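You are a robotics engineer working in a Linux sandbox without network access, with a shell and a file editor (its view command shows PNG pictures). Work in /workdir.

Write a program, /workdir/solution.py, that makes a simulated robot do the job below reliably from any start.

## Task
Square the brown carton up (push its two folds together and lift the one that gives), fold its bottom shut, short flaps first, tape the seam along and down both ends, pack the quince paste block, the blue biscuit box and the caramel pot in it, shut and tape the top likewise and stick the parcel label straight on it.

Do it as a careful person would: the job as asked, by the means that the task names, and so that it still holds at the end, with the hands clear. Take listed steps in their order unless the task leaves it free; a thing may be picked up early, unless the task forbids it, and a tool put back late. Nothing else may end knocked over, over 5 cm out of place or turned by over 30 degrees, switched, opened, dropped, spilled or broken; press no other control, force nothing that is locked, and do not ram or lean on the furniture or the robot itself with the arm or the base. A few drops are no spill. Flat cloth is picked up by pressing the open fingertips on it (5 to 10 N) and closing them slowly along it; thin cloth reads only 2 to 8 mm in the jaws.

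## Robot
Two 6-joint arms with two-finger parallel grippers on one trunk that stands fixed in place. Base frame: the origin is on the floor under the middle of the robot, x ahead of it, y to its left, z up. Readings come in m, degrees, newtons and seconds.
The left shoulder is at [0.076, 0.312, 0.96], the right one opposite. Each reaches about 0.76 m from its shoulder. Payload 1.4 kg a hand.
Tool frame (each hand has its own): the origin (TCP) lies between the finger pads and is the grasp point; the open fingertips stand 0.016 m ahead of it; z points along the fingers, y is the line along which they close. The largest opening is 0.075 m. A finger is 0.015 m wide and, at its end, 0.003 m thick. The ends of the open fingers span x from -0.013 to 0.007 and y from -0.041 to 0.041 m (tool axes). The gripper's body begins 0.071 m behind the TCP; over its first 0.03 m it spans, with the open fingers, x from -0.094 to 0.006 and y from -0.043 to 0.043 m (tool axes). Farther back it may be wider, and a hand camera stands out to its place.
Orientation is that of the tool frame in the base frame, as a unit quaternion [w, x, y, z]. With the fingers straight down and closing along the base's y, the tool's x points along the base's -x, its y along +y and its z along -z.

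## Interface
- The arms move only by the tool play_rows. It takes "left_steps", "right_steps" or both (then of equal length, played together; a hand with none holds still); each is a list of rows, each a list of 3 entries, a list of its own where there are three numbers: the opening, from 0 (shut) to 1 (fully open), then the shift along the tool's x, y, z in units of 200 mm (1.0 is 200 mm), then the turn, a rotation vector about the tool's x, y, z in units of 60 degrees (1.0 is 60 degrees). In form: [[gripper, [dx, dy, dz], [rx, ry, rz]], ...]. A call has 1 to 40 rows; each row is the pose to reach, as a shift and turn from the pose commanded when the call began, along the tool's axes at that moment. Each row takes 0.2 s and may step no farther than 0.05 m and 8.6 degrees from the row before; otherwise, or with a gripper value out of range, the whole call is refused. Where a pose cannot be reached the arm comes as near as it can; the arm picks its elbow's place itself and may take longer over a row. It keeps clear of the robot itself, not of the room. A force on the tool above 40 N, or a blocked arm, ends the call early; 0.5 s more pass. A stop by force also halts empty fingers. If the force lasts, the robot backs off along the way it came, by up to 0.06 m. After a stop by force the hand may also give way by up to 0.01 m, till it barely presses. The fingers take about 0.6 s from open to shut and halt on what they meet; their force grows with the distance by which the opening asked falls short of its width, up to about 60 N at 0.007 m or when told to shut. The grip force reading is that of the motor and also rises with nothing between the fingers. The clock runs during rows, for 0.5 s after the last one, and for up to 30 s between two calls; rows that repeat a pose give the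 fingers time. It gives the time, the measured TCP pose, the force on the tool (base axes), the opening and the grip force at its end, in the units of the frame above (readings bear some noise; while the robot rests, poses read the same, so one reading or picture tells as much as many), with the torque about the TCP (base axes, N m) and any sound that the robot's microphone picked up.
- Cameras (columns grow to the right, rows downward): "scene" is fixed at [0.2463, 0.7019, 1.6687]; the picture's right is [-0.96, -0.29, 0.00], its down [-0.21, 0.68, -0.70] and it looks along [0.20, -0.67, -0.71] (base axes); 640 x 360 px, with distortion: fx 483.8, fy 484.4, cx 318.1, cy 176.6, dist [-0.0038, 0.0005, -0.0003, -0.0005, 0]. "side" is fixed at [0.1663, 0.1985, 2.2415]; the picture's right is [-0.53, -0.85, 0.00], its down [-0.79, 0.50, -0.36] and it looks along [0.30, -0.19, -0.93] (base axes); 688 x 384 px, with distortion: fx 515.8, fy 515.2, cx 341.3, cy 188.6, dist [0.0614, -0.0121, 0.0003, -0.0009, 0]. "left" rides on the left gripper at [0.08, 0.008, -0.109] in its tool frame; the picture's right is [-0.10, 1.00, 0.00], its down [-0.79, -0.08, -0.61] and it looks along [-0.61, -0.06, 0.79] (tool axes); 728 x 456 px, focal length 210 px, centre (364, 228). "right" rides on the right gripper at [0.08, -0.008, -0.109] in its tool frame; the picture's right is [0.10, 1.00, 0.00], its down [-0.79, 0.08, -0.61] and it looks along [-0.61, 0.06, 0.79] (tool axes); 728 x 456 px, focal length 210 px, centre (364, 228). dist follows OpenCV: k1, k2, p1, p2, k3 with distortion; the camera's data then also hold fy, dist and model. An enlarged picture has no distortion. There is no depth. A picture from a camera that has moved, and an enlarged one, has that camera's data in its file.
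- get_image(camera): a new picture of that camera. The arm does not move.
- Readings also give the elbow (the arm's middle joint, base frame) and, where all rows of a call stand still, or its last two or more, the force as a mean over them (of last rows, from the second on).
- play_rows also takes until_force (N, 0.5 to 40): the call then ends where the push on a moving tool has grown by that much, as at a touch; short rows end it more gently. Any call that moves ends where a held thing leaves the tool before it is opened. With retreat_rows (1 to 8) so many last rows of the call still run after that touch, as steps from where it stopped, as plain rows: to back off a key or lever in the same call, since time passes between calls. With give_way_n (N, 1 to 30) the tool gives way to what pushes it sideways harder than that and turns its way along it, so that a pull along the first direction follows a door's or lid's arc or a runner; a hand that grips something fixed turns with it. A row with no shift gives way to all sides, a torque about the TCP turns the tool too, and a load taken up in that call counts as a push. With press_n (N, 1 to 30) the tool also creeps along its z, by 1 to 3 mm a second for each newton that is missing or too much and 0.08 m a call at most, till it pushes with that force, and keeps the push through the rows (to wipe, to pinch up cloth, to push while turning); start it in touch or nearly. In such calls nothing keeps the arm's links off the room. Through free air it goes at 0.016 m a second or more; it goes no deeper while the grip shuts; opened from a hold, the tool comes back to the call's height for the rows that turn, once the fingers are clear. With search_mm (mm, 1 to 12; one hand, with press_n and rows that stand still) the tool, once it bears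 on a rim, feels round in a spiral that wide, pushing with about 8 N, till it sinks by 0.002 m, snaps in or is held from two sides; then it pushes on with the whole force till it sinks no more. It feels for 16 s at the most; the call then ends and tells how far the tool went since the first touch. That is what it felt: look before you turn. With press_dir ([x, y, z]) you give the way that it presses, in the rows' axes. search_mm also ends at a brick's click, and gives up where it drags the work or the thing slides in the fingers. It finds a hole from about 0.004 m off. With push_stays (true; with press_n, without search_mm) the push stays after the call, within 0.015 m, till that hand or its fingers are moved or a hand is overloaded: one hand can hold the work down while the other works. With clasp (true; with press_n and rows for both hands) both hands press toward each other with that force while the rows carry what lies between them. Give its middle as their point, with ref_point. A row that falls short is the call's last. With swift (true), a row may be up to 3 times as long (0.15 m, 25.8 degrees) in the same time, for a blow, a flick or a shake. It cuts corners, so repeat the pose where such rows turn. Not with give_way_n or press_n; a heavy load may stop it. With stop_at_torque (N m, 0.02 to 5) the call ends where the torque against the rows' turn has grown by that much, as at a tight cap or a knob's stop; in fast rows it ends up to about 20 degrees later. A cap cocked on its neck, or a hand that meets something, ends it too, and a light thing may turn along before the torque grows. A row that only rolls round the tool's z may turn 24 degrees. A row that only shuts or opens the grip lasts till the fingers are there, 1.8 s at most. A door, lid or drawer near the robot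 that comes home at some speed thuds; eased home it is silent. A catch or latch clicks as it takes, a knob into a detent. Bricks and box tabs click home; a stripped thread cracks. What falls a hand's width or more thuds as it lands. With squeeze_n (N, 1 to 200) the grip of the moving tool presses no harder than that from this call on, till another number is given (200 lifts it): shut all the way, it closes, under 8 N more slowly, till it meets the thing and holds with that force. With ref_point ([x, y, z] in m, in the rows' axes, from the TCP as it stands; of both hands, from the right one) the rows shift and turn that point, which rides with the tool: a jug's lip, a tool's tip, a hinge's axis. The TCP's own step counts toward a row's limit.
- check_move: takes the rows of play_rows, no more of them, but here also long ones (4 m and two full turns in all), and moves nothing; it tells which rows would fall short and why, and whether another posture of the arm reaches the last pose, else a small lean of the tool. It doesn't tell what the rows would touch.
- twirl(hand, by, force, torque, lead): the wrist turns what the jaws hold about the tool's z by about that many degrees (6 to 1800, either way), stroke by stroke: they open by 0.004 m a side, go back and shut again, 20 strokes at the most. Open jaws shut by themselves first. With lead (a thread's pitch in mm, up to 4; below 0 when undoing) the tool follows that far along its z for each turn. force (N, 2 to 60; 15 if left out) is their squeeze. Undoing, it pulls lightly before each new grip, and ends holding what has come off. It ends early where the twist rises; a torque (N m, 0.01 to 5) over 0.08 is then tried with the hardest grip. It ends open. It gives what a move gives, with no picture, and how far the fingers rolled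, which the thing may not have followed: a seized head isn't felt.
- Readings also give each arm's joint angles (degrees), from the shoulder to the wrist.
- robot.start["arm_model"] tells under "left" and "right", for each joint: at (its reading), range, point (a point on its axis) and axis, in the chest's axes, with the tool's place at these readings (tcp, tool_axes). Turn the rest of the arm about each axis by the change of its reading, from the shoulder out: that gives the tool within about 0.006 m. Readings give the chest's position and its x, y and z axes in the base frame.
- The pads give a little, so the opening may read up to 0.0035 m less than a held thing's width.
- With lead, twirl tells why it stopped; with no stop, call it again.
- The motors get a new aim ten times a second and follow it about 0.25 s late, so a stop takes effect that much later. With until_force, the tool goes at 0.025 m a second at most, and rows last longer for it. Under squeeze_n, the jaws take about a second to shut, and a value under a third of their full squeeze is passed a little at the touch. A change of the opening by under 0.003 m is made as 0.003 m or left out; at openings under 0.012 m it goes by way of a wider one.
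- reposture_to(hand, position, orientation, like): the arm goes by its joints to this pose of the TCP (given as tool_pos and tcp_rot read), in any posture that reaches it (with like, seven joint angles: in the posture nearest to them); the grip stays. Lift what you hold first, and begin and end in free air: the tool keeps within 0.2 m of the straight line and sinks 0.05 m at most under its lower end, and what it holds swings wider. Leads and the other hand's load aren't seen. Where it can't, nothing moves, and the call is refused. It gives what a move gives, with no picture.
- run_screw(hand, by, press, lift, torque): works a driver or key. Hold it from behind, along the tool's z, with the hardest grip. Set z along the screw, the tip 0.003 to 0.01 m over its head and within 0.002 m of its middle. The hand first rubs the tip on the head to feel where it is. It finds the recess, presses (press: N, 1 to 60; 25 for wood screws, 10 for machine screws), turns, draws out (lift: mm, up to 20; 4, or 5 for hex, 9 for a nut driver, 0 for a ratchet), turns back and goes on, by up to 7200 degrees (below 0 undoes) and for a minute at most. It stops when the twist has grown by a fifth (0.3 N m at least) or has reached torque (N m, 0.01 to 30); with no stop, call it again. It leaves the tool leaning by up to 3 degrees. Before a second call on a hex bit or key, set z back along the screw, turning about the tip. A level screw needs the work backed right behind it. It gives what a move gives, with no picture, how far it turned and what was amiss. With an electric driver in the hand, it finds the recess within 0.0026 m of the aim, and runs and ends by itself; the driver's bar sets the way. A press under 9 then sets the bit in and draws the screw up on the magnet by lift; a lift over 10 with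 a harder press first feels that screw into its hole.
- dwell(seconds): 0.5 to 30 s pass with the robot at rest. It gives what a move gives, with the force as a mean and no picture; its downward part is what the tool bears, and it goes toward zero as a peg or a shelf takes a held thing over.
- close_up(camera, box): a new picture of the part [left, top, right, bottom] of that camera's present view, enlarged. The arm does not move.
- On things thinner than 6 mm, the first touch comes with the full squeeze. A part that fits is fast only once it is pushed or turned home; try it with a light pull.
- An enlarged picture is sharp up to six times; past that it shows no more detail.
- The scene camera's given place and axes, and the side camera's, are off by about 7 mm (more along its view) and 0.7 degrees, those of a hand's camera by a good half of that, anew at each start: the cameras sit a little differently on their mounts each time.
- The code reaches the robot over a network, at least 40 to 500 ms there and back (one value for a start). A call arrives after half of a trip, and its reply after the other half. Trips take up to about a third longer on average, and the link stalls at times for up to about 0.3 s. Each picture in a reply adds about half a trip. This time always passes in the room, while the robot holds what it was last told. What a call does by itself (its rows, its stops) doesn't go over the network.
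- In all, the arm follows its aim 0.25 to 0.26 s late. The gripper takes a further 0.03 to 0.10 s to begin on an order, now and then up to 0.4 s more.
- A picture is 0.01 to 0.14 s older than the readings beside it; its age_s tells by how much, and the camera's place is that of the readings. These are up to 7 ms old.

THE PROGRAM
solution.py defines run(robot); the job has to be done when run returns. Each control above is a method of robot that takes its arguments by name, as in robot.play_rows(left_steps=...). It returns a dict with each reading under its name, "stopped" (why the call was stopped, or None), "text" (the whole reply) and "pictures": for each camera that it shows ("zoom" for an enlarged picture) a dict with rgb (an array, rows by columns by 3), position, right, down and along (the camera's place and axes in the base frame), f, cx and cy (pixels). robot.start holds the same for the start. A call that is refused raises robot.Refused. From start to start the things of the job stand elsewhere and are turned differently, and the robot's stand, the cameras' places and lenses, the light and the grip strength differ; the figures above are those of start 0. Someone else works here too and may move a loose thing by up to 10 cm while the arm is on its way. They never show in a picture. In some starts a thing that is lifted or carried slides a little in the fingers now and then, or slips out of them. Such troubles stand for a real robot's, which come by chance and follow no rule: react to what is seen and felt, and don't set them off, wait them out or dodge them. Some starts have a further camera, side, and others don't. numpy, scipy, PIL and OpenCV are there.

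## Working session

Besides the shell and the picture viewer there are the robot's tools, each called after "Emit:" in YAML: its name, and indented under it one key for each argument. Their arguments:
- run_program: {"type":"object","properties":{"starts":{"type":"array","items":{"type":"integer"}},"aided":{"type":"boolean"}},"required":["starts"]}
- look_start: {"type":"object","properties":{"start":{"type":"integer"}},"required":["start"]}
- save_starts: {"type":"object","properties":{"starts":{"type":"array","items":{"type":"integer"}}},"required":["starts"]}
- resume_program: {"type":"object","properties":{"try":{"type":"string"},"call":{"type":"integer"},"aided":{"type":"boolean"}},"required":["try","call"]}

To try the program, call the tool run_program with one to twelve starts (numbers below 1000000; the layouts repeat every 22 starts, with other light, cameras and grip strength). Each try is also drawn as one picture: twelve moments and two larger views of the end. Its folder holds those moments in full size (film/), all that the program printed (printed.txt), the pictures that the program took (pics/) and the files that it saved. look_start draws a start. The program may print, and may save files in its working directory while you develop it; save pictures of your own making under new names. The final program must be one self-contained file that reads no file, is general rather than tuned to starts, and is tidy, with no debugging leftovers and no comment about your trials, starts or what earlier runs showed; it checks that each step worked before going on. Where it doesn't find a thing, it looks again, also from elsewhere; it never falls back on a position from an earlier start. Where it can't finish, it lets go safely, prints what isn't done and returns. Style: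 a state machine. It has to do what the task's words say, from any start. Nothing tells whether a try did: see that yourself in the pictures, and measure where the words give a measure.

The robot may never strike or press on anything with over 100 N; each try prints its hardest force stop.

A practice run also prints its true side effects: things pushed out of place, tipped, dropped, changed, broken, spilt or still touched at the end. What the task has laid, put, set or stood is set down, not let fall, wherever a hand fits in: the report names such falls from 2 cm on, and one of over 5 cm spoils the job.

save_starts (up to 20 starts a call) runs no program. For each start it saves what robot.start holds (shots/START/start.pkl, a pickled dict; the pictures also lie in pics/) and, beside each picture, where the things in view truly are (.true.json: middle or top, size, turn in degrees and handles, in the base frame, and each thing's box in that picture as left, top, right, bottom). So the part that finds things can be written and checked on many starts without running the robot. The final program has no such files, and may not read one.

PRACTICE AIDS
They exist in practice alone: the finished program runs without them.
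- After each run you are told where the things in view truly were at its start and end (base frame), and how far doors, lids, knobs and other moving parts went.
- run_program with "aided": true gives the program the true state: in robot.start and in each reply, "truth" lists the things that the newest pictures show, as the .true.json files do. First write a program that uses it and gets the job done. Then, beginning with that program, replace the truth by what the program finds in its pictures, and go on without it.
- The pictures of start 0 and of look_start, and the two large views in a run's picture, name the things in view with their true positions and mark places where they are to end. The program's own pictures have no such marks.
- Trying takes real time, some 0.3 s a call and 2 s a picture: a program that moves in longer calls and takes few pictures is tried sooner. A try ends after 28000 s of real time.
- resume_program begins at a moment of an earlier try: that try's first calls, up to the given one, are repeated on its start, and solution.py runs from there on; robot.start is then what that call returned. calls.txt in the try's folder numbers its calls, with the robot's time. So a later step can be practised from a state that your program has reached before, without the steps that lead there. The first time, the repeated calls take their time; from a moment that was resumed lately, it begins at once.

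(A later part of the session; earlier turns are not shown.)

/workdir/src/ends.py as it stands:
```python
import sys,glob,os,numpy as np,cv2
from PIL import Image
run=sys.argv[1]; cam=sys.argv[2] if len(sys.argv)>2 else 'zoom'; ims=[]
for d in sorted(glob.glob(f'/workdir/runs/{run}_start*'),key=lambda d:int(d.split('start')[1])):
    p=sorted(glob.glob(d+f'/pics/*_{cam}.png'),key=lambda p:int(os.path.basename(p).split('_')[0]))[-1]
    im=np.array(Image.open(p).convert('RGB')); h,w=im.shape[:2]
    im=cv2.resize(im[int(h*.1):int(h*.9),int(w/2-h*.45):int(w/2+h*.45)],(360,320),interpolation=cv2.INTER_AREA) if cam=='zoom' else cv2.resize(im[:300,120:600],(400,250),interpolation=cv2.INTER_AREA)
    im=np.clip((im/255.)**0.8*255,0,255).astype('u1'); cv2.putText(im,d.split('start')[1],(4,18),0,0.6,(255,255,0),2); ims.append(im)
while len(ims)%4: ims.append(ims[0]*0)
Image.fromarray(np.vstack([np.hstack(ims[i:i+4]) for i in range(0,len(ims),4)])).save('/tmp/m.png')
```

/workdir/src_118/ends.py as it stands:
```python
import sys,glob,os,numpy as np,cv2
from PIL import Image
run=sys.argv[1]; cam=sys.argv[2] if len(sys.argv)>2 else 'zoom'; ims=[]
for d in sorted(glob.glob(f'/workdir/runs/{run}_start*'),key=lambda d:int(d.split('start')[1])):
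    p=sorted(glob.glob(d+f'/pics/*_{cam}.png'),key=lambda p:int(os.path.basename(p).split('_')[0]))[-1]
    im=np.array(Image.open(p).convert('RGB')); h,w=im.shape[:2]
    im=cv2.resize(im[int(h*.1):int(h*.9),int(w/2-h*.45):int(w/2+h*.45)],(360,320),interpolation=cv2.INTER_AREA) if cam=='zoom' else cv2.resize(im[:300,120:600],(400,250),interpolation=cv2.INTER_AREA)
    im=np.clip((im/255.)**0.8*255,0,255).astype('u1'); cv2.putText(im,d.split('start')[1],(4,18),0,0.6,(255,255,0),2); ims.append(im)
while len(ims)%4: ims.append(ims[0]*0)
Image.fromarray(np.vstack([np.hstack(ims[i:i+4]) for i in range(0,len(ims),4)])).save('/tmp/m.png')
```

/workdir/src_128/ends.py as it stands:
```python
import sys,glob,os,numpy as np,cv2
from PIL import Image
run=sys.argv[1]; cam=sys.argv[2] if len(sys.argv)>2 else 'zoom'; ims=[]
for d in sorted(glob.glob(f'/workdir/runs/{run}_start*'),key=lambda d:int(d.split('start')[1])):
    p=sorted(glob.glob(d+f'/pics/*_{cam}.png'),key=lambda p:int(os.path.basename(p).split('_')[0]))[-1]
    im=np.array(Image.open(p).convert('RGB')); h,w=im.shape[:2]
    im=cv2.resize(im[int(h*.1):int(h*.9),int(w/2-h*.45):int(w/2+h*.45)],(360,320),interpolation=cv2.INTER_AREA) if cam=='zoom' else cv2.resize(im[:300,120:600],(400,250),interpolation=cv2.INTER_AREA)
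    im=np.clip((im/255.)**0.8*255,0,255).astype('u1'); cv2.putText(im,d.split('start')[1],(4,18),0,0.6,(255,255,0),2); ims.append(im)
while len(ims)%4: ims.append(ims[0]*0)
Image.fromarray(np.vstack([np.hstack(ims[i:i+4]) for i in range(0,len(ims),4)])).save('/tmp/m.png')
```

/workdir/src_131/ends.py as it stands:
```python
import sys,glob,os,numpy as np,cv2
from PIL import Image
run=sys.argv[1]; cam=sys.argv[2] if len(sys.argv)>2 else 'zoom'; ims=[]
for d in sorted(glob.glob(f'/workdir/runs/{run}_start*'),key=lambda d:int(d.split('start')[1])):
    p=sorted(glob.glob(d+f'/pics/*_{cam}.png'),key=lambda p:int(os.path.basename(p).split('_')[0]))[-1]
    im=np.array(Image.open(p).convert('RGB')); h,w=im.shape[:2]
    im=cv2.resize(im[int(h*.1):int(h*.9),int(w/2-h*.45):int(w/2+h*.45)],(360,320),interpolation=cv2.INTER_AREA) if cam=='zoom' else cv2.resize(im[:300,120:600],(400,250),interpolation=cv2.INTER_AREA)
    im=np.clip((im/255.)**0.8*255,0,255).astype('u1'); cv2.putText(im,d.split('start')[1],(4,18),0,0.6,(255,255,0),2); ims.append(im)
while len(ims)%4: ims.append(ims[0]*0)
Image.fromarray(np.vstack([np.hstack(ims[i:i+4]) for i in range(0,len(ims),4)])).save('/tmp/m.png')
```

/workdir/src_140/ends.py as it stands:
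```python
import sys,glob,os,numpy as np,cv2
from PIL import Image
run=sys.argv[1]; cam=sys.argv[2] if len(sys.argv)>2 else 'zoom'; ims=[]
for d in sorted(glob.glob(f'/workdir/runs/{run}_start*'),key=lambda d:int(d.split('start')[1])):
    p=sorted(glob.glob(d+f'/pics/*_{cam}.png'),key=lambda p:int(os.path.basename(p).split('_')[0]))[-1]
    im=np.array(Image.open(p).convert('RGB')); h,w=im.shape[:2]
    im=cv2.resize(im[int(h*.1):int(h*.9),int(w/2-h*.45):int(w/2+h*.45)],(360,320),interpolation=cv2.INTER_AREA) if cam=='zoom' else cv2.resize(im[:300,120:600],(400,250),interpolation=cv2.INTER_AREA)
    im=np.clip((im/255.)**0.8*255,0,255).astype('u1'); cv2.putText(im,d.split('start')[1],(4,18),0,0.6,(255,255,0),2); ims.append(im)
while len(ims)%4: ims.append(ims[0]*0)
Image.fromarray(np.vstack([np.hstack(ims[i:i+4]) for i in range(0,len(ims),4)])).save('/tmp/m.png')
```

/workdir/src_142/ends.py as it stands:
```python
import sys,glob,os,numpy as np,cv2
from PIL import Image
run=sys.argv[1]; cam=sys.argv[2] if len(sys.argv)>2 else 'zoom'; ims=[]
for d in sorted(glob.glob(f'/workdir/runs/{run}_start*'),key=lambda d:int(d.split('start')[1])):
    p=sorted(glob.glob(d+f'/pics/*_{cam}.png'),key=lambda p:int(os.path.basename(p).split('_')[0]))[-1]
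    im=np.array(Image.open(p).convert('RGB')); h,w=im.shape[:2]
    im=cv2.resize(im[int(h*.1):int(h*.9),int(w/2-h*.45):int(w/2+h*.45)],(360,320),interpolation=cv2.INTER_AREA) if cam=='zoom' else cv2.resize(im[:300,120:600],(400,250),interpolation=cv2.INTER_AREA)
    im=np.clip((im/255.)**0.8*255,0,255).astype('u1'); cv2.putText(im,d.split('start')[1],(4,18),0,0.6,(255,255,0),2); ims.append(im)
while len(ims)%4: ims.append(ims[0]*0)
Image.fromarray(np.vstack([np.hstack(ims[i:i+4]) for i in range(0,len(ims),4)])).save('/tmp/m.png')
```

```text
truly, at the end (base frame, m): brown carton middle [0.503, -0.108, 0.792], turned -10.0 degrees; quince paste block middle [0.508, -0.184, 0.806], turned 170.0 degrees; brown carton inside top [0.491, -0.179, 0.748], turned -10.0 degrees; blue biscuit box middle [0.516, -0.184, 0.767], turned 170.0 degrees; caramel pot middle [0.429, -0.172, 0.771], turned -157.0 degrees; parcel label middle [0.496, -0.155, 0.845], turned -100.0 degrees; brown carton left top flap middle [0.421, -0.167, 0.839], turned to 89.9 degrees (shut 90.0, open 0.0); brown carton back top flap middle [0.485, -0.215, 0.843], turned to 90.2 degrees (shut 90.0, open 0.0); brown carton back wall middle [0.479, -0.25, 0.792], turned to 90.1 degrees (shut 90.0, open 0.0); brown carton left wall middle [0.385, -0.161, 0.792], turned to 89.9 degrees (shut 90.0, open 0.0); brown carton front top flap middle [0.497, -0.144, 0.843], turned to 90.2 degrees (shut 90.0, open 0.0); brown carton right top flap middle [0.561, -0.191, 0.839], turned to 89.9 degrees (shut 90.0, open 0.0); brown carton left bottom flap middle [0.421, -0.167, 0.745], turned to 89.7 degrees (shut 90.0, open 0.0); brown carton back bottom flap middle [0.485, -0.215, 0.742], turned to 90.0 degrees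 (shut 90.0, open 0.0); brown carton right wall middle [0.596, -0.197, 0.792], turned to 89.9 degrees (shut 90.0, open 0.0); brown carton front bottom flap middle [0.497, -0.144, 0.742], turned to 90.0 degrees (shut 90.0, open 0.0)
truly, parts that move: brown carton front bottom flap turns from 90 (shut) to 0 (open) degrees: 0 at the start, -1.1 to 90.4 on the way, 90 at the end; brown carton left bottom flap turns from 90 (shut) to 0 (open) degrees: 0 at the start, 0 to 117.2 on the way, 89.7 at the end; brown carton back bottom flap turns from 90 (shut) to 0 (open) degrees: 0 at the start, -12.7 to 90.4 on the way, 90 at the end; brown carton right bottom flap turns from 90 (shut) to 0 (open) degrees: -0 at the start, -0 to 117.8 on the way, 89.7 at the end; brown carton left wall turns from 90 (shut) to 0 (open) degrees: 2 at the start, 2 to 135 on the way, 89.9 at the end; brown carton back wall turns from 90 (shut) to 0 (open) degrees: 178 at the start, 45 to 178 on the way, 90.1 at the end; brown carton right wall turns from 90 (shut) to 0 (open) degrees: 2 at the start, 2 to 135 on the way, 89.9 at the end; brown carton left top flap turns from 90 (shut) to 0 (open) degrees: 0 at the start, -81 to 117.7 on the way, 89.9 at the end
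The job is done.

start 192: the program ran to its end; ended at 960 s after 540 calls; force stops 0; side effects: none; picture: runs/142_start192/film.png
truly, at the start (base frame, m): brown carton middle [0.548, -0.193, 0.742], turned -99.0 degrees; quince paste block middle [0.43, 0.005, 0.758], turned -6.0 degrees; brown carton inside top [0.504, -0.186, 0.813], turned -99.0 degrees; blue biscuit box middle [0.61, 0.052, 0.761], turned -167.0 degrees; caramel pot middle [0.384, 0.144, 0.764], turned 163.0 degrees; parcel label middle [0.715, 0.01, 0.815], turned -90.0 degrees; brown carton front bottom flap middle [0.463, -0.18, 0.742], turned to 0.0 degrees (shut 90.0, open 0.0); brown carton left bottom flap middle [0.472, -0.146, 0.748], turned to 0.0 degrees (shut 90.0, open 0.0); brown carton back bottom flap middle [0.442, -0.318, 0.751], turned to 0.0 degrees (shut 90.0, open 0.0); brown carton right bottom flap middle [0.441, -0.353, 0.744], turned to -0.0 degrees (shut 90.0, open 0.0); brown carton left wall middle [0.553, -0.158, 0.748], turned to 2.0 degrees (shut 90.0, open 0.0); brown carton back wall middle [0.527, -0.331, 0.751], turned to 178.0 degrees (shut 90.0, open 0.0); brown carton right wall middle [0.522, -0.366, 0.744], turned to 2.0 degrees (shut 90.0, open 0.0); brown carton left top flap middle [0.635, -0.17, 0.748], turned to 0.0 degrees (shut 90.0, open 0.0); brown carton front top flap middle [0.633, -0.205, 0.742], turned to 0.0 degrees (shut 90.0, open 0.0); brown carton back top flap middle [0.613, -0.344, 0.751], turned to 0.0 degrees (shut 90.0, open 0.0)
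truly, at the end (base frame, m): brown carton middle [0.512, -0.104, 0.792], turned -10.0 degrees; quince paste block middle [0.519, -0.179, 0.806], turned 171.0 degrees; brown carton inside top [0.5, -0.175, 0.748], turned -10.0 degrees; blue biscuit box middle [0.528, -0.18, 0.768], turned -9.0 degrees; caramel pot middle [0.434, -0.167, 0.771], turned -176.0 degrees; parcel label middle [0.505, -0.152, 0.845], turned -99.0 degrees; brown carton left top flap middle [0.431, -0.163, 0.839], turned to 89.9 degrees (shut 90.0, open 0.0); brown carton back top flap middle [0.495, -0.211, 0.843], turned to 90.2 degrees (shut 90.0, open 0.0); brown carton left wall middle [0.395, -0.158, 0.792], turned to 89.5 degrees (shut 90.0, open 0.0); brown carton back wall middle [0.489, -0.246, 0.792], turned to 90.5 degrees (shut 90.0, open 0.0); brown carton front top flap middle [0.506, -0.14, 0.843], turned to 90.2 degrees (shut 90.0, open 0.0); brown carton right top flap middle [0.571, -0.187, 0.839], turned to 89.9 degrees (shut 90.0, open 0.0); brown carton left bottom flap middle [0.431, -0.163, 0.745], turned to 89.7 degrees (shut 90.0, open 0.0); brown carton back bottom flap middle [0.495, -0.211, 0.742], turned to 90.0 degrees (shut 90.0, open 0.0); brown carton right wall middle [0.606, -0.193, 0.792], turned to 89.5 degrees (shut 90.0, open 0.0); brown carton front bottom flap middle [0.506, -0.14, 0.742], turned to 90.0 degrees (shut 90.0, open 0.0)
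truly, parts that move: brown carton front bottom flap turns from 90 (shut) to 0 (open) degrees: 0 at the start, -1.4 to 90.4 on the way, 90 at the end; brown carton left bottom flap turns from 90 (shut) to 0 (open) degrees: 0 at the start, 0 to 117.8 on the way, 89.7 at the end; brown carton back bottom flap turns from 90 (shut) to 0 (open) degrees: 0 at the start, -12 to 90.4 on the way, 90 at the end; brown carton right bottom flap turns from 90 (shut) to 0 (open) degrees: -0 at the start, -0 to 117.5 on the way, 89.7 at the end; brown carton left wall turns from 90 (shut) to 0 (open) degrees: 2 at the start, 2 to 135 on the way, 89.5 at the end; brown carton back wall turns from 90 (shut) to 0 (open) degrees: 178 at the start, 45 to 178 on the way, 90.5 at the end; brown carton right wall turns from 90 (shut) to 0 (open) degrees: 2 at the start, 2 to 135 on the way, 89.5 at the end; brown carton left top flap turns from 90 (shut) to 0 (open) degrees: 0 at the start, -76.2 to 117.6 on the way, 89.9 at the end
The job is done.

start 193: the program ran to its end; ended at 1026 s after 572 calls; force stops 0; side effects: none; picture: runs/142_start193/film.png
truly, at the start (base frame, m): brown carton middle [0.452, -0.148, 0.742], turned -76.0 degrees; quince paste block middle [0.464, 0.109, 0.758], turned -156.0 degrees; brown carton inside top [0.409, -0.16, 0.813], turned -76.0 degrees; blue biscuit box middle [0.675, 0.213, 0.761], turned -93.0 degrees; caramel pot middle [0.479, 0.22, 0.764], turned 71.0 degrees; parcel label middle [0.67, 0.068, 0.815], turned -93.0 degrees; brown carton left bottom flap middle [0.364, -0.135, 0.748], turned to 0.0 degrees (shut 90.0, open 0.0); brown carton front bottom flap middle [0.369, -0.17, 0.742], turned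 to 0.0 degrees (shut 90.0, open 0.0); brown carton left wall middle [0.444, -0.114, 0.748], turned to 2.0 degrees (shut 90.0, open 0.0); brown carton back bottom flap middle [0.403, -0.305, 0.751], turned to 0.0 degrees (shut 90.0, open 0.0); brown carton back wall middle [0.487, -0.284, 0.751], turned to 178.0 degrees (shut 90.0, open 0.0); brown carton left top flap middle [0.523, -0.094, 0.748], turned to 0.0 degrees (shut 90.0, open 0.0); brown carton front top flap middle [0.536, -0.127, 0.742], turned to 0.0 degrees (shut 90.0, open 0.0); brown carton back top flap middle [0.571, -0.263, 0.751], turned to 0.0 degrees (shut 90.0, open 0.0); label feeder middle [0.696, 0.067, 0.777], turned -93.0 degrees
truly, at the end (base frame, m): brown carton middle [0.499, -0.104, 0.792], turned -9.0 degrees; quince paste block middle [0.508, -0.178, 0.806], turned -9.0 degrees; brown carton inside top [0.488, -0.175, 0.748], turned -9.0 degrees; blue biscuit box middle [0.518, -0.178, 0.768], turned -9.0 degrees; caramel pot middle [0.426, -0.168, 0.771], turned 75.0 degrees; parcel label middle [0.493, -0.146, 0.845], turned -98.0 degrees; brown carton left top flap middle [0.419, -0.164, 0.839], turned to 89.9 degrees (shut 90.0, open 0.0); brown carton back top flap middle [0.484, -0.211, 0.843], turned to 90.2 degrees (shut 90.0, open 0.0); brown carton back wall middle [0.479, -0.246, 0.792], turned to 90.5 degrees (shut 90.0, open 0.0); brown carton left wall middle [0.383, -0.159, 0.792], turned to 89.5 degrees (shut 90.0, open 0.0); brown carton front top flap middle [0.494, -0.139, 0.843], turned to 90.2 degrees (shut 90.0, open 0.0); brown carton right top flap middle [0.559, -0.186, 0.839], turned to 89.9 degrees (shut 90.0, open 0.0); brown carton left bottom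 flap middle [0.419, -0.164, 0.745], turned to 89.7 degrees (shut 90.0, open 0.0); brown carton back bottom flap middle [0.484, -0.211, 0.742], turned to 90.0 degrees (shut 90.0, open 0.0); brown carton right wall middle [0.595, -0.192, 0.792], turned to 89.5 degrees (shut 90.0, open 0.0); brown carton front bottom flap middle [0.494, -0.139, 0.742], turned to 90.0 degrees (shut 90.0, open 0.0)
truly, parts that move: brown carton left bottom flap turns from 90 (shut) to 0 (open) degrees: 0 at the start, 0 to 117.5 on the way, 89.7 at the end; brown carton front bottom flap turns from 90 (shut) to 0 (open) degrees: 0 at the start, -1 to 90.4 on the way, 90 at the end; brown carton left wall turns from 90 (shut) to 0 (open) degrees: 2 at the start, 2 to 135 on the way, 89.5 at the end; brown carton back bottom flap turns from 90 (shut) to 0 (open) degrees: 0 at the start, -12.4 to 90.4 on the way, 90 at the end; brown carton back wall turns from 90 (shut) to 0 (open) degrees: 178 at the start, 45 to 178 on the way, 90.5 at the end; brown carton left top flap turns from 90 (shut) to 0 (open) degrees: 0 at the start, -77.7 to 117.7 on the way, 89.9 at the end; brown carton front top flap turns from 90 (shut) to 0 (open) degrees: 0 at the start, -20.8 to 90.3 on the way, 90.2 at the end; brown carton back top flap turns from 90 (shut) to 0 (open) degrees: 0 at the start, -15 to 90.4 on the way, 90.2 at the end
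The job is done.

start 194: the program ran to its end; ended at 1067 s after 536 calls; force stops 0; side effects: none; picture: runs/142_start194/film.png
truly, at the start (base frame, m): brown carton middle [0.5, -0.276, 0.742], turned -76.0 degrees; quince paste block middle [0.38, -0.03, 0.758], turned 18.0 degrees; brown carton inside top [0.457, -0.287, 0.813], turned -76.0 degrees; blue biscuit box middle [0.501, -0.059, 0.761], turned -91.0 degrees; caramel pot middle [0.558, 0.065, 0.764], turned -84.0 degrees; parcel label middle [0.665, -0.085, 0.815], turned -72.0 degrees; brown carton left bottom flap middle [0.411, -0.263, 0.748], turned to 0.0 degrees (shut 90.0, open 0.0); brown carton front bottom flap middle [0.416, -0.298, 0.742], turned to 0.0 degrees (shut 90.0, open 0.0); brown carton back bottom flap middle [0.451, -0.433, 0.751], turned to 0.0 degrees (shut 90.0, open 0.0); brown carton left wall middle [0.491, -0.242, 0.748], turned to 2.0 degrees (shut 90.0, open 0.0); brown carton right bottom flap middle [0.463, -0.466, 0.744], turned to -0.0 degrees (shut 90.0, open 0.0); brown carton back wall middle [0.534, -0.412, 0.751], turned to 178.0 degrees (shut 90.0, open 0.0); brown carton left top flap middle [0.571, -0.222, 0.748], turned to 0.0 degrees (shut 90.0, open 0.0); brown carton right wall middle [0.543, -0.446, 0.744], turned to 2.0 degrees (shut 90.0, open 0.0); brown carton front top flap middle [0.583, -0.255, 0.742], turned to 0.0 degrees (shut 90.0, open 0.0); brown carton back top flap middle [0.618, -0.39, 0.751], turned to 0.0 degrees (shut 90.0, open 0.0)
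truly, at the end (base frame, m): brown carton middle [0.501, -0.137, 0.792], turned -14.0 degrees; quince paste block middle [0.503, -0.213, 0.806], turned 166.0 degrees; brown carton inside top [0.484, -0.207, 0.748], turned -14.0 degrees; blue biscuit box middle [0.51, -0.212, 0.767], turned 166.0 degrees; caramel pot middle [0.421, -0.195, 0.771], turned -158.0 degrees; parcel label middle [0.492, -0.181, 0.846], turned -103.0 degrees; brown carton left top flap middle [0.416, -0.19, 0.839], turned to 89.9 degrees (shut 90.0, open 0.0); brown carton back top flap middle [0.477, -0.242, 0.843], turned to 90.2 degrees (shut 90.0, open 0.0); brown carton back wall middle [0.468, -0.277, 0.792], turned to 90.4 degrees (shut 90.0, open 0.0); brown carton left wall middle [0.381, -0.182, 0.792], turned to 89.6 degrees (shut 90.0, open 0.0); brown carton front top flap middle [0.493, -0.172, 0.843], turned to 90.2 degrees (shut 90.0, open 0.0); brown carton right top flap middle [0.554, -0.224, 0.839], turned to 89.9 degrees (shut 90.0, open 0.0); brown carton left bottom flap middle [0.416, -0.19, 0.745], turned to 89.7 degrees (shut 90.0, open 0.0); brown carton back bottom flap middle [0.477, -0.242, 0.742], turned to 90.0 degrees (shut 90.0, open 0.0); brown carton right wall middle [0.589, -0.232, 0.792], turned to 89.6 degrees (shut 90.0, open 0.0); brown carton front bottom flap middle [0.493, -0.172, 0.742], turned to 90.0 degrees (shut 90.0, open 0.0)
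truly, parts that move: brown carton left bottom flap turns from 90 (shut) to 0 (open) degrees: 0 at the start, 0 to 117.4 on the way, 89.7 at the end; brown carton front bottom flap turns from 90 (shut) to 0 (open) degrees: 0 at the start, 0 to 90.4 on the way, 90 at the end; brown carton back bottom flap turns from 90 (shut) to 0 (open) degrees: 0 at the start, -11.8 to 90.3 on the way, 90 at the end; brown carton left wall turns from 90 (shut) to 0 (open) degrees: 2 at the start, 2 to 135 on the way, 89.6 at the end; brown carton right bottom flap turns from 90 (shut) to 0 (open) degrees: -0 at the start, -0 to 117.8 on the way, 89.7 at the end; brown carton back wall turns from 90 (shut) to 0 (open) degrees: 178 at the start, 45 to 178 on the way, 90.4 at the end; brown carton left top flap turns from 90 (shut) to 0 (open) degrees: 0 at the start, -74.3 to 117.7 on the way, 89.9 at the end; brown carton right wall turns from 90 (shut) to 0 (open) degrees: 2 at the start, 2 to 135 on the way, 89.6 at the end
The job is done.

start 195: the program ran to its end; ended at 853 s after 501 calls; force stops 0; side effects: none; picture: runs/142_start195/film.png
truly, at the start (base frame, m): brown carton middle [0.425, -0.08, 0.742], turned -90.0 degrees; quince paste block middle [0.511, 0.296, 0.758], turned -148.0 degrees; brown carton inside top [0.38, -0.08, 0.813], turned -90.0 degrees; blue biscuit box middle [0.32, 0.164, 0.761], turned 138.0 degrees; caramel pot middle [0.375, 0.326, 0.764], turned -109.0 degrees; parcel label middle [0.615, 0.11, 0.815], turned -90.0 degrees; brown carton left bottom flap middle [0.343, -0.045, 0.748], turned to 0.0 degrees (shut 90.0, open 0.0); brown carton front bottom flap middle [0.339, -0.08, 0.742], turned to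 0.0 degrees (shut 90.0, open 0.0); brown carton left wall middle [0.425, -0.045, 0.748], turned to 2.0 degrees (shut 90.0, open 0.0); brown carton back bottom flap middle [0.339, -0.22, 0.751], turned to 0.0 degrees (shut 90.0, open 0.0); brown carton right bottom flap middle [0.343, -0.255, 0.744], turned to -0.0 degrees (shut 90.0, open 0.0); brown carton back wall middle [0.425, -0.22, 0.751], turned to 178.0 degrees (shut 90.0, open 0.0); brown carton left top flap middle [0.507, -0.045, 0.748], turned to 0.0 degrees (shut 90.0, open 0.0); brown carton front top flap middle [0.511, -0.08, 0.742], turned to 0.0 degrees (shut 90.0, open 0.0); brown carton right wall middle [0.425, -0.255, 0.744], turned to 2.0 degrees (shut 90.0, open 0.0); brown carton back top flap middle [0.511, -0.22, 0.751], turned to 0.0 degrees (shut 90.0, open 0.0)
truly, at the end (base frame, m): brown carton middle [0.483, -0.122, 0.792], turned -11.0 degrees; quince paste block middle [0.49, -0.198, 0.806], turned -11.0 degrees; brown carton inside top [0.469, -0.193, 0.748], turned -11.0 degrees; blue biscuit box middle [0.501, -0.2, 0.768], turned -11.0 degrees; caramel pot middle [0.412, -0.185, 0.771], turned 134.0 degrees; parcel label middle [0.476, -0.166, 0.845], turned -101.0 degrees; brown carton back top flap middle [0.464, -0.229, 0.843], turned to 90.2 degrees (shut 90.0, open 0.0); brown carton left top flap middle [0.4, -0.179, 0.839], turned to 89.9 degrees (shut 90.0, open 0.0); brown carton back wall middle [0.457, -0.264, 0.792], turned to 90.9 degrees (shut 90.0, open 0.0); brown carton front top flap middle [0.476, -0.157, 0.843], turned to 90.2 degrees (shut 90.0, open 0.0); brown carton left wall middle [0.365, -0.173, 0.792], turned to 89.1 degrees (shut 90.0, open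 0.0); brown carton right top flap middle [0.54, -0.207, 0.839], turned to 89.9 degrees (shut 90.0, open 0.0); red tape gun middle [0.464, -0.469, 0.769], turned 9.0 degrees; brown carton left bottom flap middle [0.4, -0.179, 0.745], turned to 89.7 degrees (shut 90.0, open 0.0); brown carton back bottom flap middle [0.464, -0.229, 0.742], turned to 90.0 degrees (shut 90.0, open 0.0); brown carton right wall middle [0.575, -0.213, 0.792], turned to 89.1 degrees (shut 90.0, open 0.0)
truly, parts that move: brown carton left bottom flap turns from 90 (shut) to 0 (open) degrees: 0 at the start, 0 to 117.9 on the way, 89.7 at the end; brown carton front bottom flap turns from 90 (shut) to 0 (open) degrees: 0 at the start, 0 to 90.4 on the way, 90 at the end; brown carton left wall turns from 90 (shut) to 0 (open) degrees: 2 at the start, 2 to 135 on the way, 89.1 at the end; brown carton back bottom flap turns from 90 (shut) to 0 (open) degrees: 0 at the start, -12.8 to 90.4 on the way, 90 at the end; brown carton right bottom flap turns from 90 (shut) to 0 (open) degrees: -0 at the start, -0 to 117.6 on the way, 89.7 at the end; brown carton back wall turns from 90 (shut) to 0 (open) degrees: 178 at the start, 45 to 178 on the way, 90.9 at the end; brown carton left top flap turns from 90 (shut) to 0 (open) degrees: 0 at the start, -79.2 to 118 on the way, 89.9 at the end; brown carton front top flap turns from 90 (shut) to 0 (open) degrees: 0 at the start, -19.1 to 90.4 on the way, 90.2 at the end
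The job is done.

start 196: the program ran to its end; ended at 934 s after 515 calls; force stops 0; side effects: none; picture: runs/142_start196/film.png
truly, at the start (base frame, m): brown carton middle [0.493, -0.135, 0.742], turned -85.0 degrees; quince paste block middle [0.351, 0.084, 0.758], turned -114.0 degrees; brown carton inside top [0.448, -0.139, 0.813], turned -85.0 degrees; blue biscuit box middle [0.494, 0.097, 0.761], turned 32.0 degrees; caramel pot middle [0.385, 0.242, 0.764], turned -4.0 degrees; parcel label middle [0.63, 0.049, 0.815], turned -114.0 degrees; brown carton left bottom flap middle [0.407, -0.108, 0.748], turned to 0.0 degrees (shut 90.0, open 0.0); brown carton front bottom flap middle [0.407, -0.143, 0.742], turned to 0.0 degrees (shut 90.0, open 0.0); brown carton left wall middle [0.489, -0.1, 0.748], turned to 2.0 degrees (shut 90.0, open 0.0); brown carton back bottom flap middle [0.42, -0.282, 0.751], turned to 0.0 degrees (shut 90.0, open 0.0); brown carton right bottom flap middle [0.427, -0.317, 0.744], turned to -0.0 degrees (shut 90.0, open 0.0); brown carton back wall middle [0.506, -0.274, 0.751], turned to 178.0 degrees (shut 90.0, open 0.0); brown carton left top flap middle [0.571, -0.092, 0.748], turned to 0.0 degrees (shut 90.0, open 0.0); brown carton right wall middle [0.509, -0.309, 0.744], turned to 2.0 degrees (shut 90.0, open 0.0); brown carton front top flap middle [0.579, -0.127, 0.742], turned to 0.0 degrees (shut 90.0, open 0.0); brown carton back top flap middle [0.592, -0.266, 0.751], turned to 0.0 degrees (shut 90.0, open 0.0)
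truly, at the end (base frame, m): brown carton middle [0.506, -0.101, 0.792], turned -9.0 degrees; quince paste block middle [0.511, -0.174, 0.806], turned 171.0 degrees; brown carton inside top [0.495, -0.172, 0.748], turned -9.0 degrees; blue biscuit box middle [0.538, -0.179, 0.769], turned 172.0 degrees; caramel pot middle [0.43, -0.165, 0.771], turned -102.0 degrees; parcel label middle [0.5, -0.147, 0.845], turned -99.0 degrees; brown carton left top flap middle [0.425, -0.161, 0.839], turned to 89.9 degrees (shut 90.0, open 0.0); brown carton back top flap middle [0.49, -0.208, 0.843], turned to 90.2 degrees (shut 90.0, open 0.0); brown carton back wall middle [0.485, -0.243, 0.792], turned to 90.4 degrees (shut 90.0, open 0.0); brown carton left wall middle [0.39, -0.156, 0.792], turned to 89.6 degrees (shut 90.0, open 0.0); brown carton front top flap middle [0.5, -0.136, 0.843], turned to 90.3 degrees (shut 90.0, open 0.0); brown carton right top flap middle [0.566, -0.183, 0.839], turned to 89.9 degrees (shut 90.0, open 0.0); red tape gun middle [0.455, -0.516, 0.769], turned 4.0 degrees; brown carton left bottom flap middle [0.425, -0.161, 0.745], turned to 89.7 degrees (shut 90.0, open 0.0); brown carton back bottom flap middle [0.49, -0.208, 0.742], turned to 90.0 degrees (shut 90.0, open 0.0); brown carton right wall middle [0.601, -0.188, 0.792], turned to 89.6 degrees (shut 90.0, open 0.0)
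truly, parts that move: brown carton left bottom flap turns from 90 (shut) to 0 (open) degrees: 0 at the start, 0 to 117.5 on the way, 89.7 at the end; brown carton front bottom flap turns from 90 (shut) to 0 (open) degrees: 0 at the start, -0.7 to 90.4 on the way, 90 at the end; brown carton left wall turns from 90 (shut) to 0 (open) degrees: 2 at the start, 2 to 135 on the way, 89.6 at the end; brown carton back bottom flap turns from 90 (shut) to 0 (open) degrees: 0 at the start, -12.6 to 90.4 on the way, 90 at the end; brown carton right bottom flap turns from 90 (shut) to 0 (open) degrees: -0 at the start, -0 to 117.5 on the way, 89.7 at the end; brown carton back wall turns from 90 (shut) to 0 (open) degrees: 178 at the start, 45 to 178 on the way, 90.4 at the end; brown carton left top flap turns from 90 (shut) to 0 (open) degrees: 0 at the start, -75.1 to 117.6 on the way, 89.9 at the end; brown carton right wall turns from 90 (shut) to 0 (open) degrees: 2 at the start, 2 to 135 on the way, 89.6 at the end
The job is done.

start 197: the program ran to its end; ended at 977 s after 541 calls; force stops 0; side effects: none; picture: runs/142_start197/film.png
truly, at the start (base frame, m): brown carton middle [0.455, -0.134, 0.742], turned -63.0 degrees; quince paste block middle [0.389, 0.071, 0.758], turned 145.0 degrees; brown carton inside top [0.415, -0.154, 0.813], turned -63.0 degrees; blue biscuit box middle [0.535, 0.156, 0.761], turned 152.0 degrees; caramel pot middle [0.389, 0.191, 0.764], turned -143.0 degrees; parcel label middle [0.668, 0.186, 0.815], turned -100.0 degrees; brown carton left bottom flap middle [0.366, -0.14, 0.748], turned to 0.0 degrees (shut 90.0, open 0.0); brown carton front bottom flap middle [0.378, -0.173, 0.742],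 turned to 0.0 degrees (shut 90.0, open 0.0); brown carton left wall middle [0.439, -0.103, 0.748], turned to 2.0 degrees (shut 90.0, open 0.0); brown carton left top flap middle [0.513, -0.065, 0.748], turned to 0.0 degrees (shut 90.0, open 0.0); brown carton back bottom flap middle [0.441, -0.298, 0.751], turned to 0.0 degrees (shut 90.0, open 0.0); brown carton front top flap middle [0.532, -0.095, 0.742], turned to 0.0 degrees (shut 90.0, open 0.0); brown carton back wall middle [0.518, -0.259, 0.751], turned to 178.0 degrees (shut 90.0, open 0.0); brown carton right bottom flap middle [0.46, -0.327, 0.744], turned to -0.0 degrees (shut 90.0, open 0.0); brown carton back top flap middle [0.595, -0.22, 0.751], turned to 0.0 degrees (shut 90.0, open 0.0)
truly, at the end (base frame, m): brown carton middle [0.493, -0.109, 0.792], turned -9.0 degrees; quince paste block middle [0.504, -0.185, 0.806], turned -9.0 degrees; brown carton inside top [0.482, -0.179, 0.748], turned -9.0 degrees; blue biscuit box middle [0.511, -0.187, 0.768], turned -9.0 degrees; caramel pot middle [0.417, -0.174, 0.771], turned -122.0 degrees; parcel label middle [0.485, -0.152, 0.845], turned -99.0 degrees; brown carton left top flap middle [0.412, -0.168, 0.839], turned to 89.9 degrees (shut 90.0, open 0.0); brown carton back top flap middle [0.476, -0.215, 0.843], turned to 90.2 degrees (shut 90.0, open 0.0); brown carton back wall middle [0.471, -0.251, 0.792], turned to 90.3 degrees (shut 90.0, open 0.0); brown carton left wall middle [0.376, -0.163, 0.792], turned to 89.7 degrees (shut 90.0, open 0.0); brown carton front top flap middle [0.487, -0.144, 0.843], turned to 90.2 degrees (shut 90.0, open 0.0); brown carton right top flap middle [0.552, -0.191, 0.839], turned to 89.9 degrees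 (shut 90.0, open 0.0); brown carton left bottom flap middle [0.412, -0.168, 0.745], turned to 89.7 degrees (shut 90.0, open 0.0); brown carton back bottom flap middle [0.476, -0.215, 0.742], turned to 90.0 degrees (shut 90.0, open 0.0); brown carton right wall middle [0.587, -0.197, 0.792], turned to 89.7 degrees (shut 90.0, open 0.0); brown carton front bottom flap middle [0.487, -0.144, 0.742], turned to 90.0 degrees (shut 90.0, open 0.0)
truly, parts that move: brown carton left bottom flap turns from 90 (shut) to 0 (open) degrees: 0 at the start, 0 to 117.6 on the way, 89.7 at the end; brown carton front bottom flap turns from 90 (shut) to 0 (open) degrees: 0 at the start, -17.7 to 90.4 on the way, 90 at the end; brown carton left wall turns from 90 (shut) to 0 (open) degrees: 2 at the start, 2 to 135 on the way, 89.7 at the end; brown carton left top flap turns from 90 (shut) to 0 (open) degrees: 0 at the start, -78.3 to 117.9 on the way, 89.9 at the end; brown carton back bottom flap turns from 90 (shut) to 0 (open) degrees: 0 at the start, -12.6 to 90.4 on the way, 90 at the end; brown carton front top flap turns from 90 (shut) to 0 (open) degrees: 0 at the start, -20.7 to 90.4 on the way, 90.2 at the end; brown carton back wall turns from 90 (shut) to 0 (open) degrees: 178 at the start, 45 to 178 on the way, 90.3 at the end; brown carton right bottom flap turns from 90 (shut) to 0 (open) degrees: -0 at the start, -0 to 118 on the way, 89.7 at the end
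The job is done.
```

```bash
cd /workdir/src; diff /workdir/solution.py /workdir/solution_142.py && echo same; python3 ends.py 142; ls /workdir/runs/142_start188 /workdir/runs/142_start188/film; sed -n 330,400p /workdir/runs/142_start188/calls.txt | tr '\n' ';' | cut -c1-2500
```

```text
same
/workdir/runs/142_start188:
calls.txt
film
film.png
pics
printed.txt
solution.py

/workdir/runs/142_start188/film:
00_0s.png
01_33s.png
02_60s.png
03_95s.png
04_146s.png
05_220s.png
06_275s.png
07_389s.png
08_542s.png
09_682s.png
10_736s.png
11_814s.png
330 617.9 s get_image;331 622.0 s play_rows;332 623.4 s play_rows;333 624.8 s play_rows;334 627.8 s play_rows;335 631.1 s play_rows;336 631.4 s close_up;337 631.9 s get_image;338 632.3 s get_image;339 634.9 s play_rows;340 635.2 s get_image;341 636.8 s play_rows;342 637.8 s play_rows;343 638.0 s get_image;344 639.9 s play_rows;345 641.7 s dwell;346 642.7 s reposture_to;347 644.1 s play_rows;348 646.5 s play_rows;349 647.7 s play_rows;350 648.6 s reposture_to;351 649.8 s play_rows;352 652.4 s play_rows;353 654.4 s play_rows;354 655.4 s play_rows;355 655.7 s get_image;356 656.2 s get_image;357 656.6 s get_image;358 657.0 s get_image;359 658.4 s play_rows;360 659.3 s play_rows;361 659.6 s close_up;362 660.0 s get_image;363 660.5 s get_image;364 663.5 s play_rows;365 663.8 s get_image;366 665.3 s play_rows;367 667.1 s dwell;368 668.2 s reposture_to;369 669.5 s play_rows;370 671.9 s play_rows;371 673.1 s play_rows;372 674.1 s reposture_to;373 675.3 s play_rows;374 679.3 s play_rows;375 680.9 s play_rows;376 681.9 s play_rows;377 682.2 s get_image;378 682.6 s get_image;379 683.1 s get_image;380 683.5 s get_image;381 684.8 s play_rows;382 685.8 s play_rows;383 686.1 s close_up;384 686.6 s get_image;385 687.1 s get_image;386 690.0 s play_rows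;387 690.3 s get_image;388 691.8 s play_rows;389 693.6 s dwell;390 694.6 s reposture_to;391 696.0 s play_rows;392 698.4 s play_rows;393 699.6 s play_rows;394 700.6 s reposture_to;395 701.8 s play_rows;396 705.8 s play_rows;397 707.4 s play_rows;398 708.5 s play_rows;399 708.8 s get_image;400 709.3 s get_image;
```

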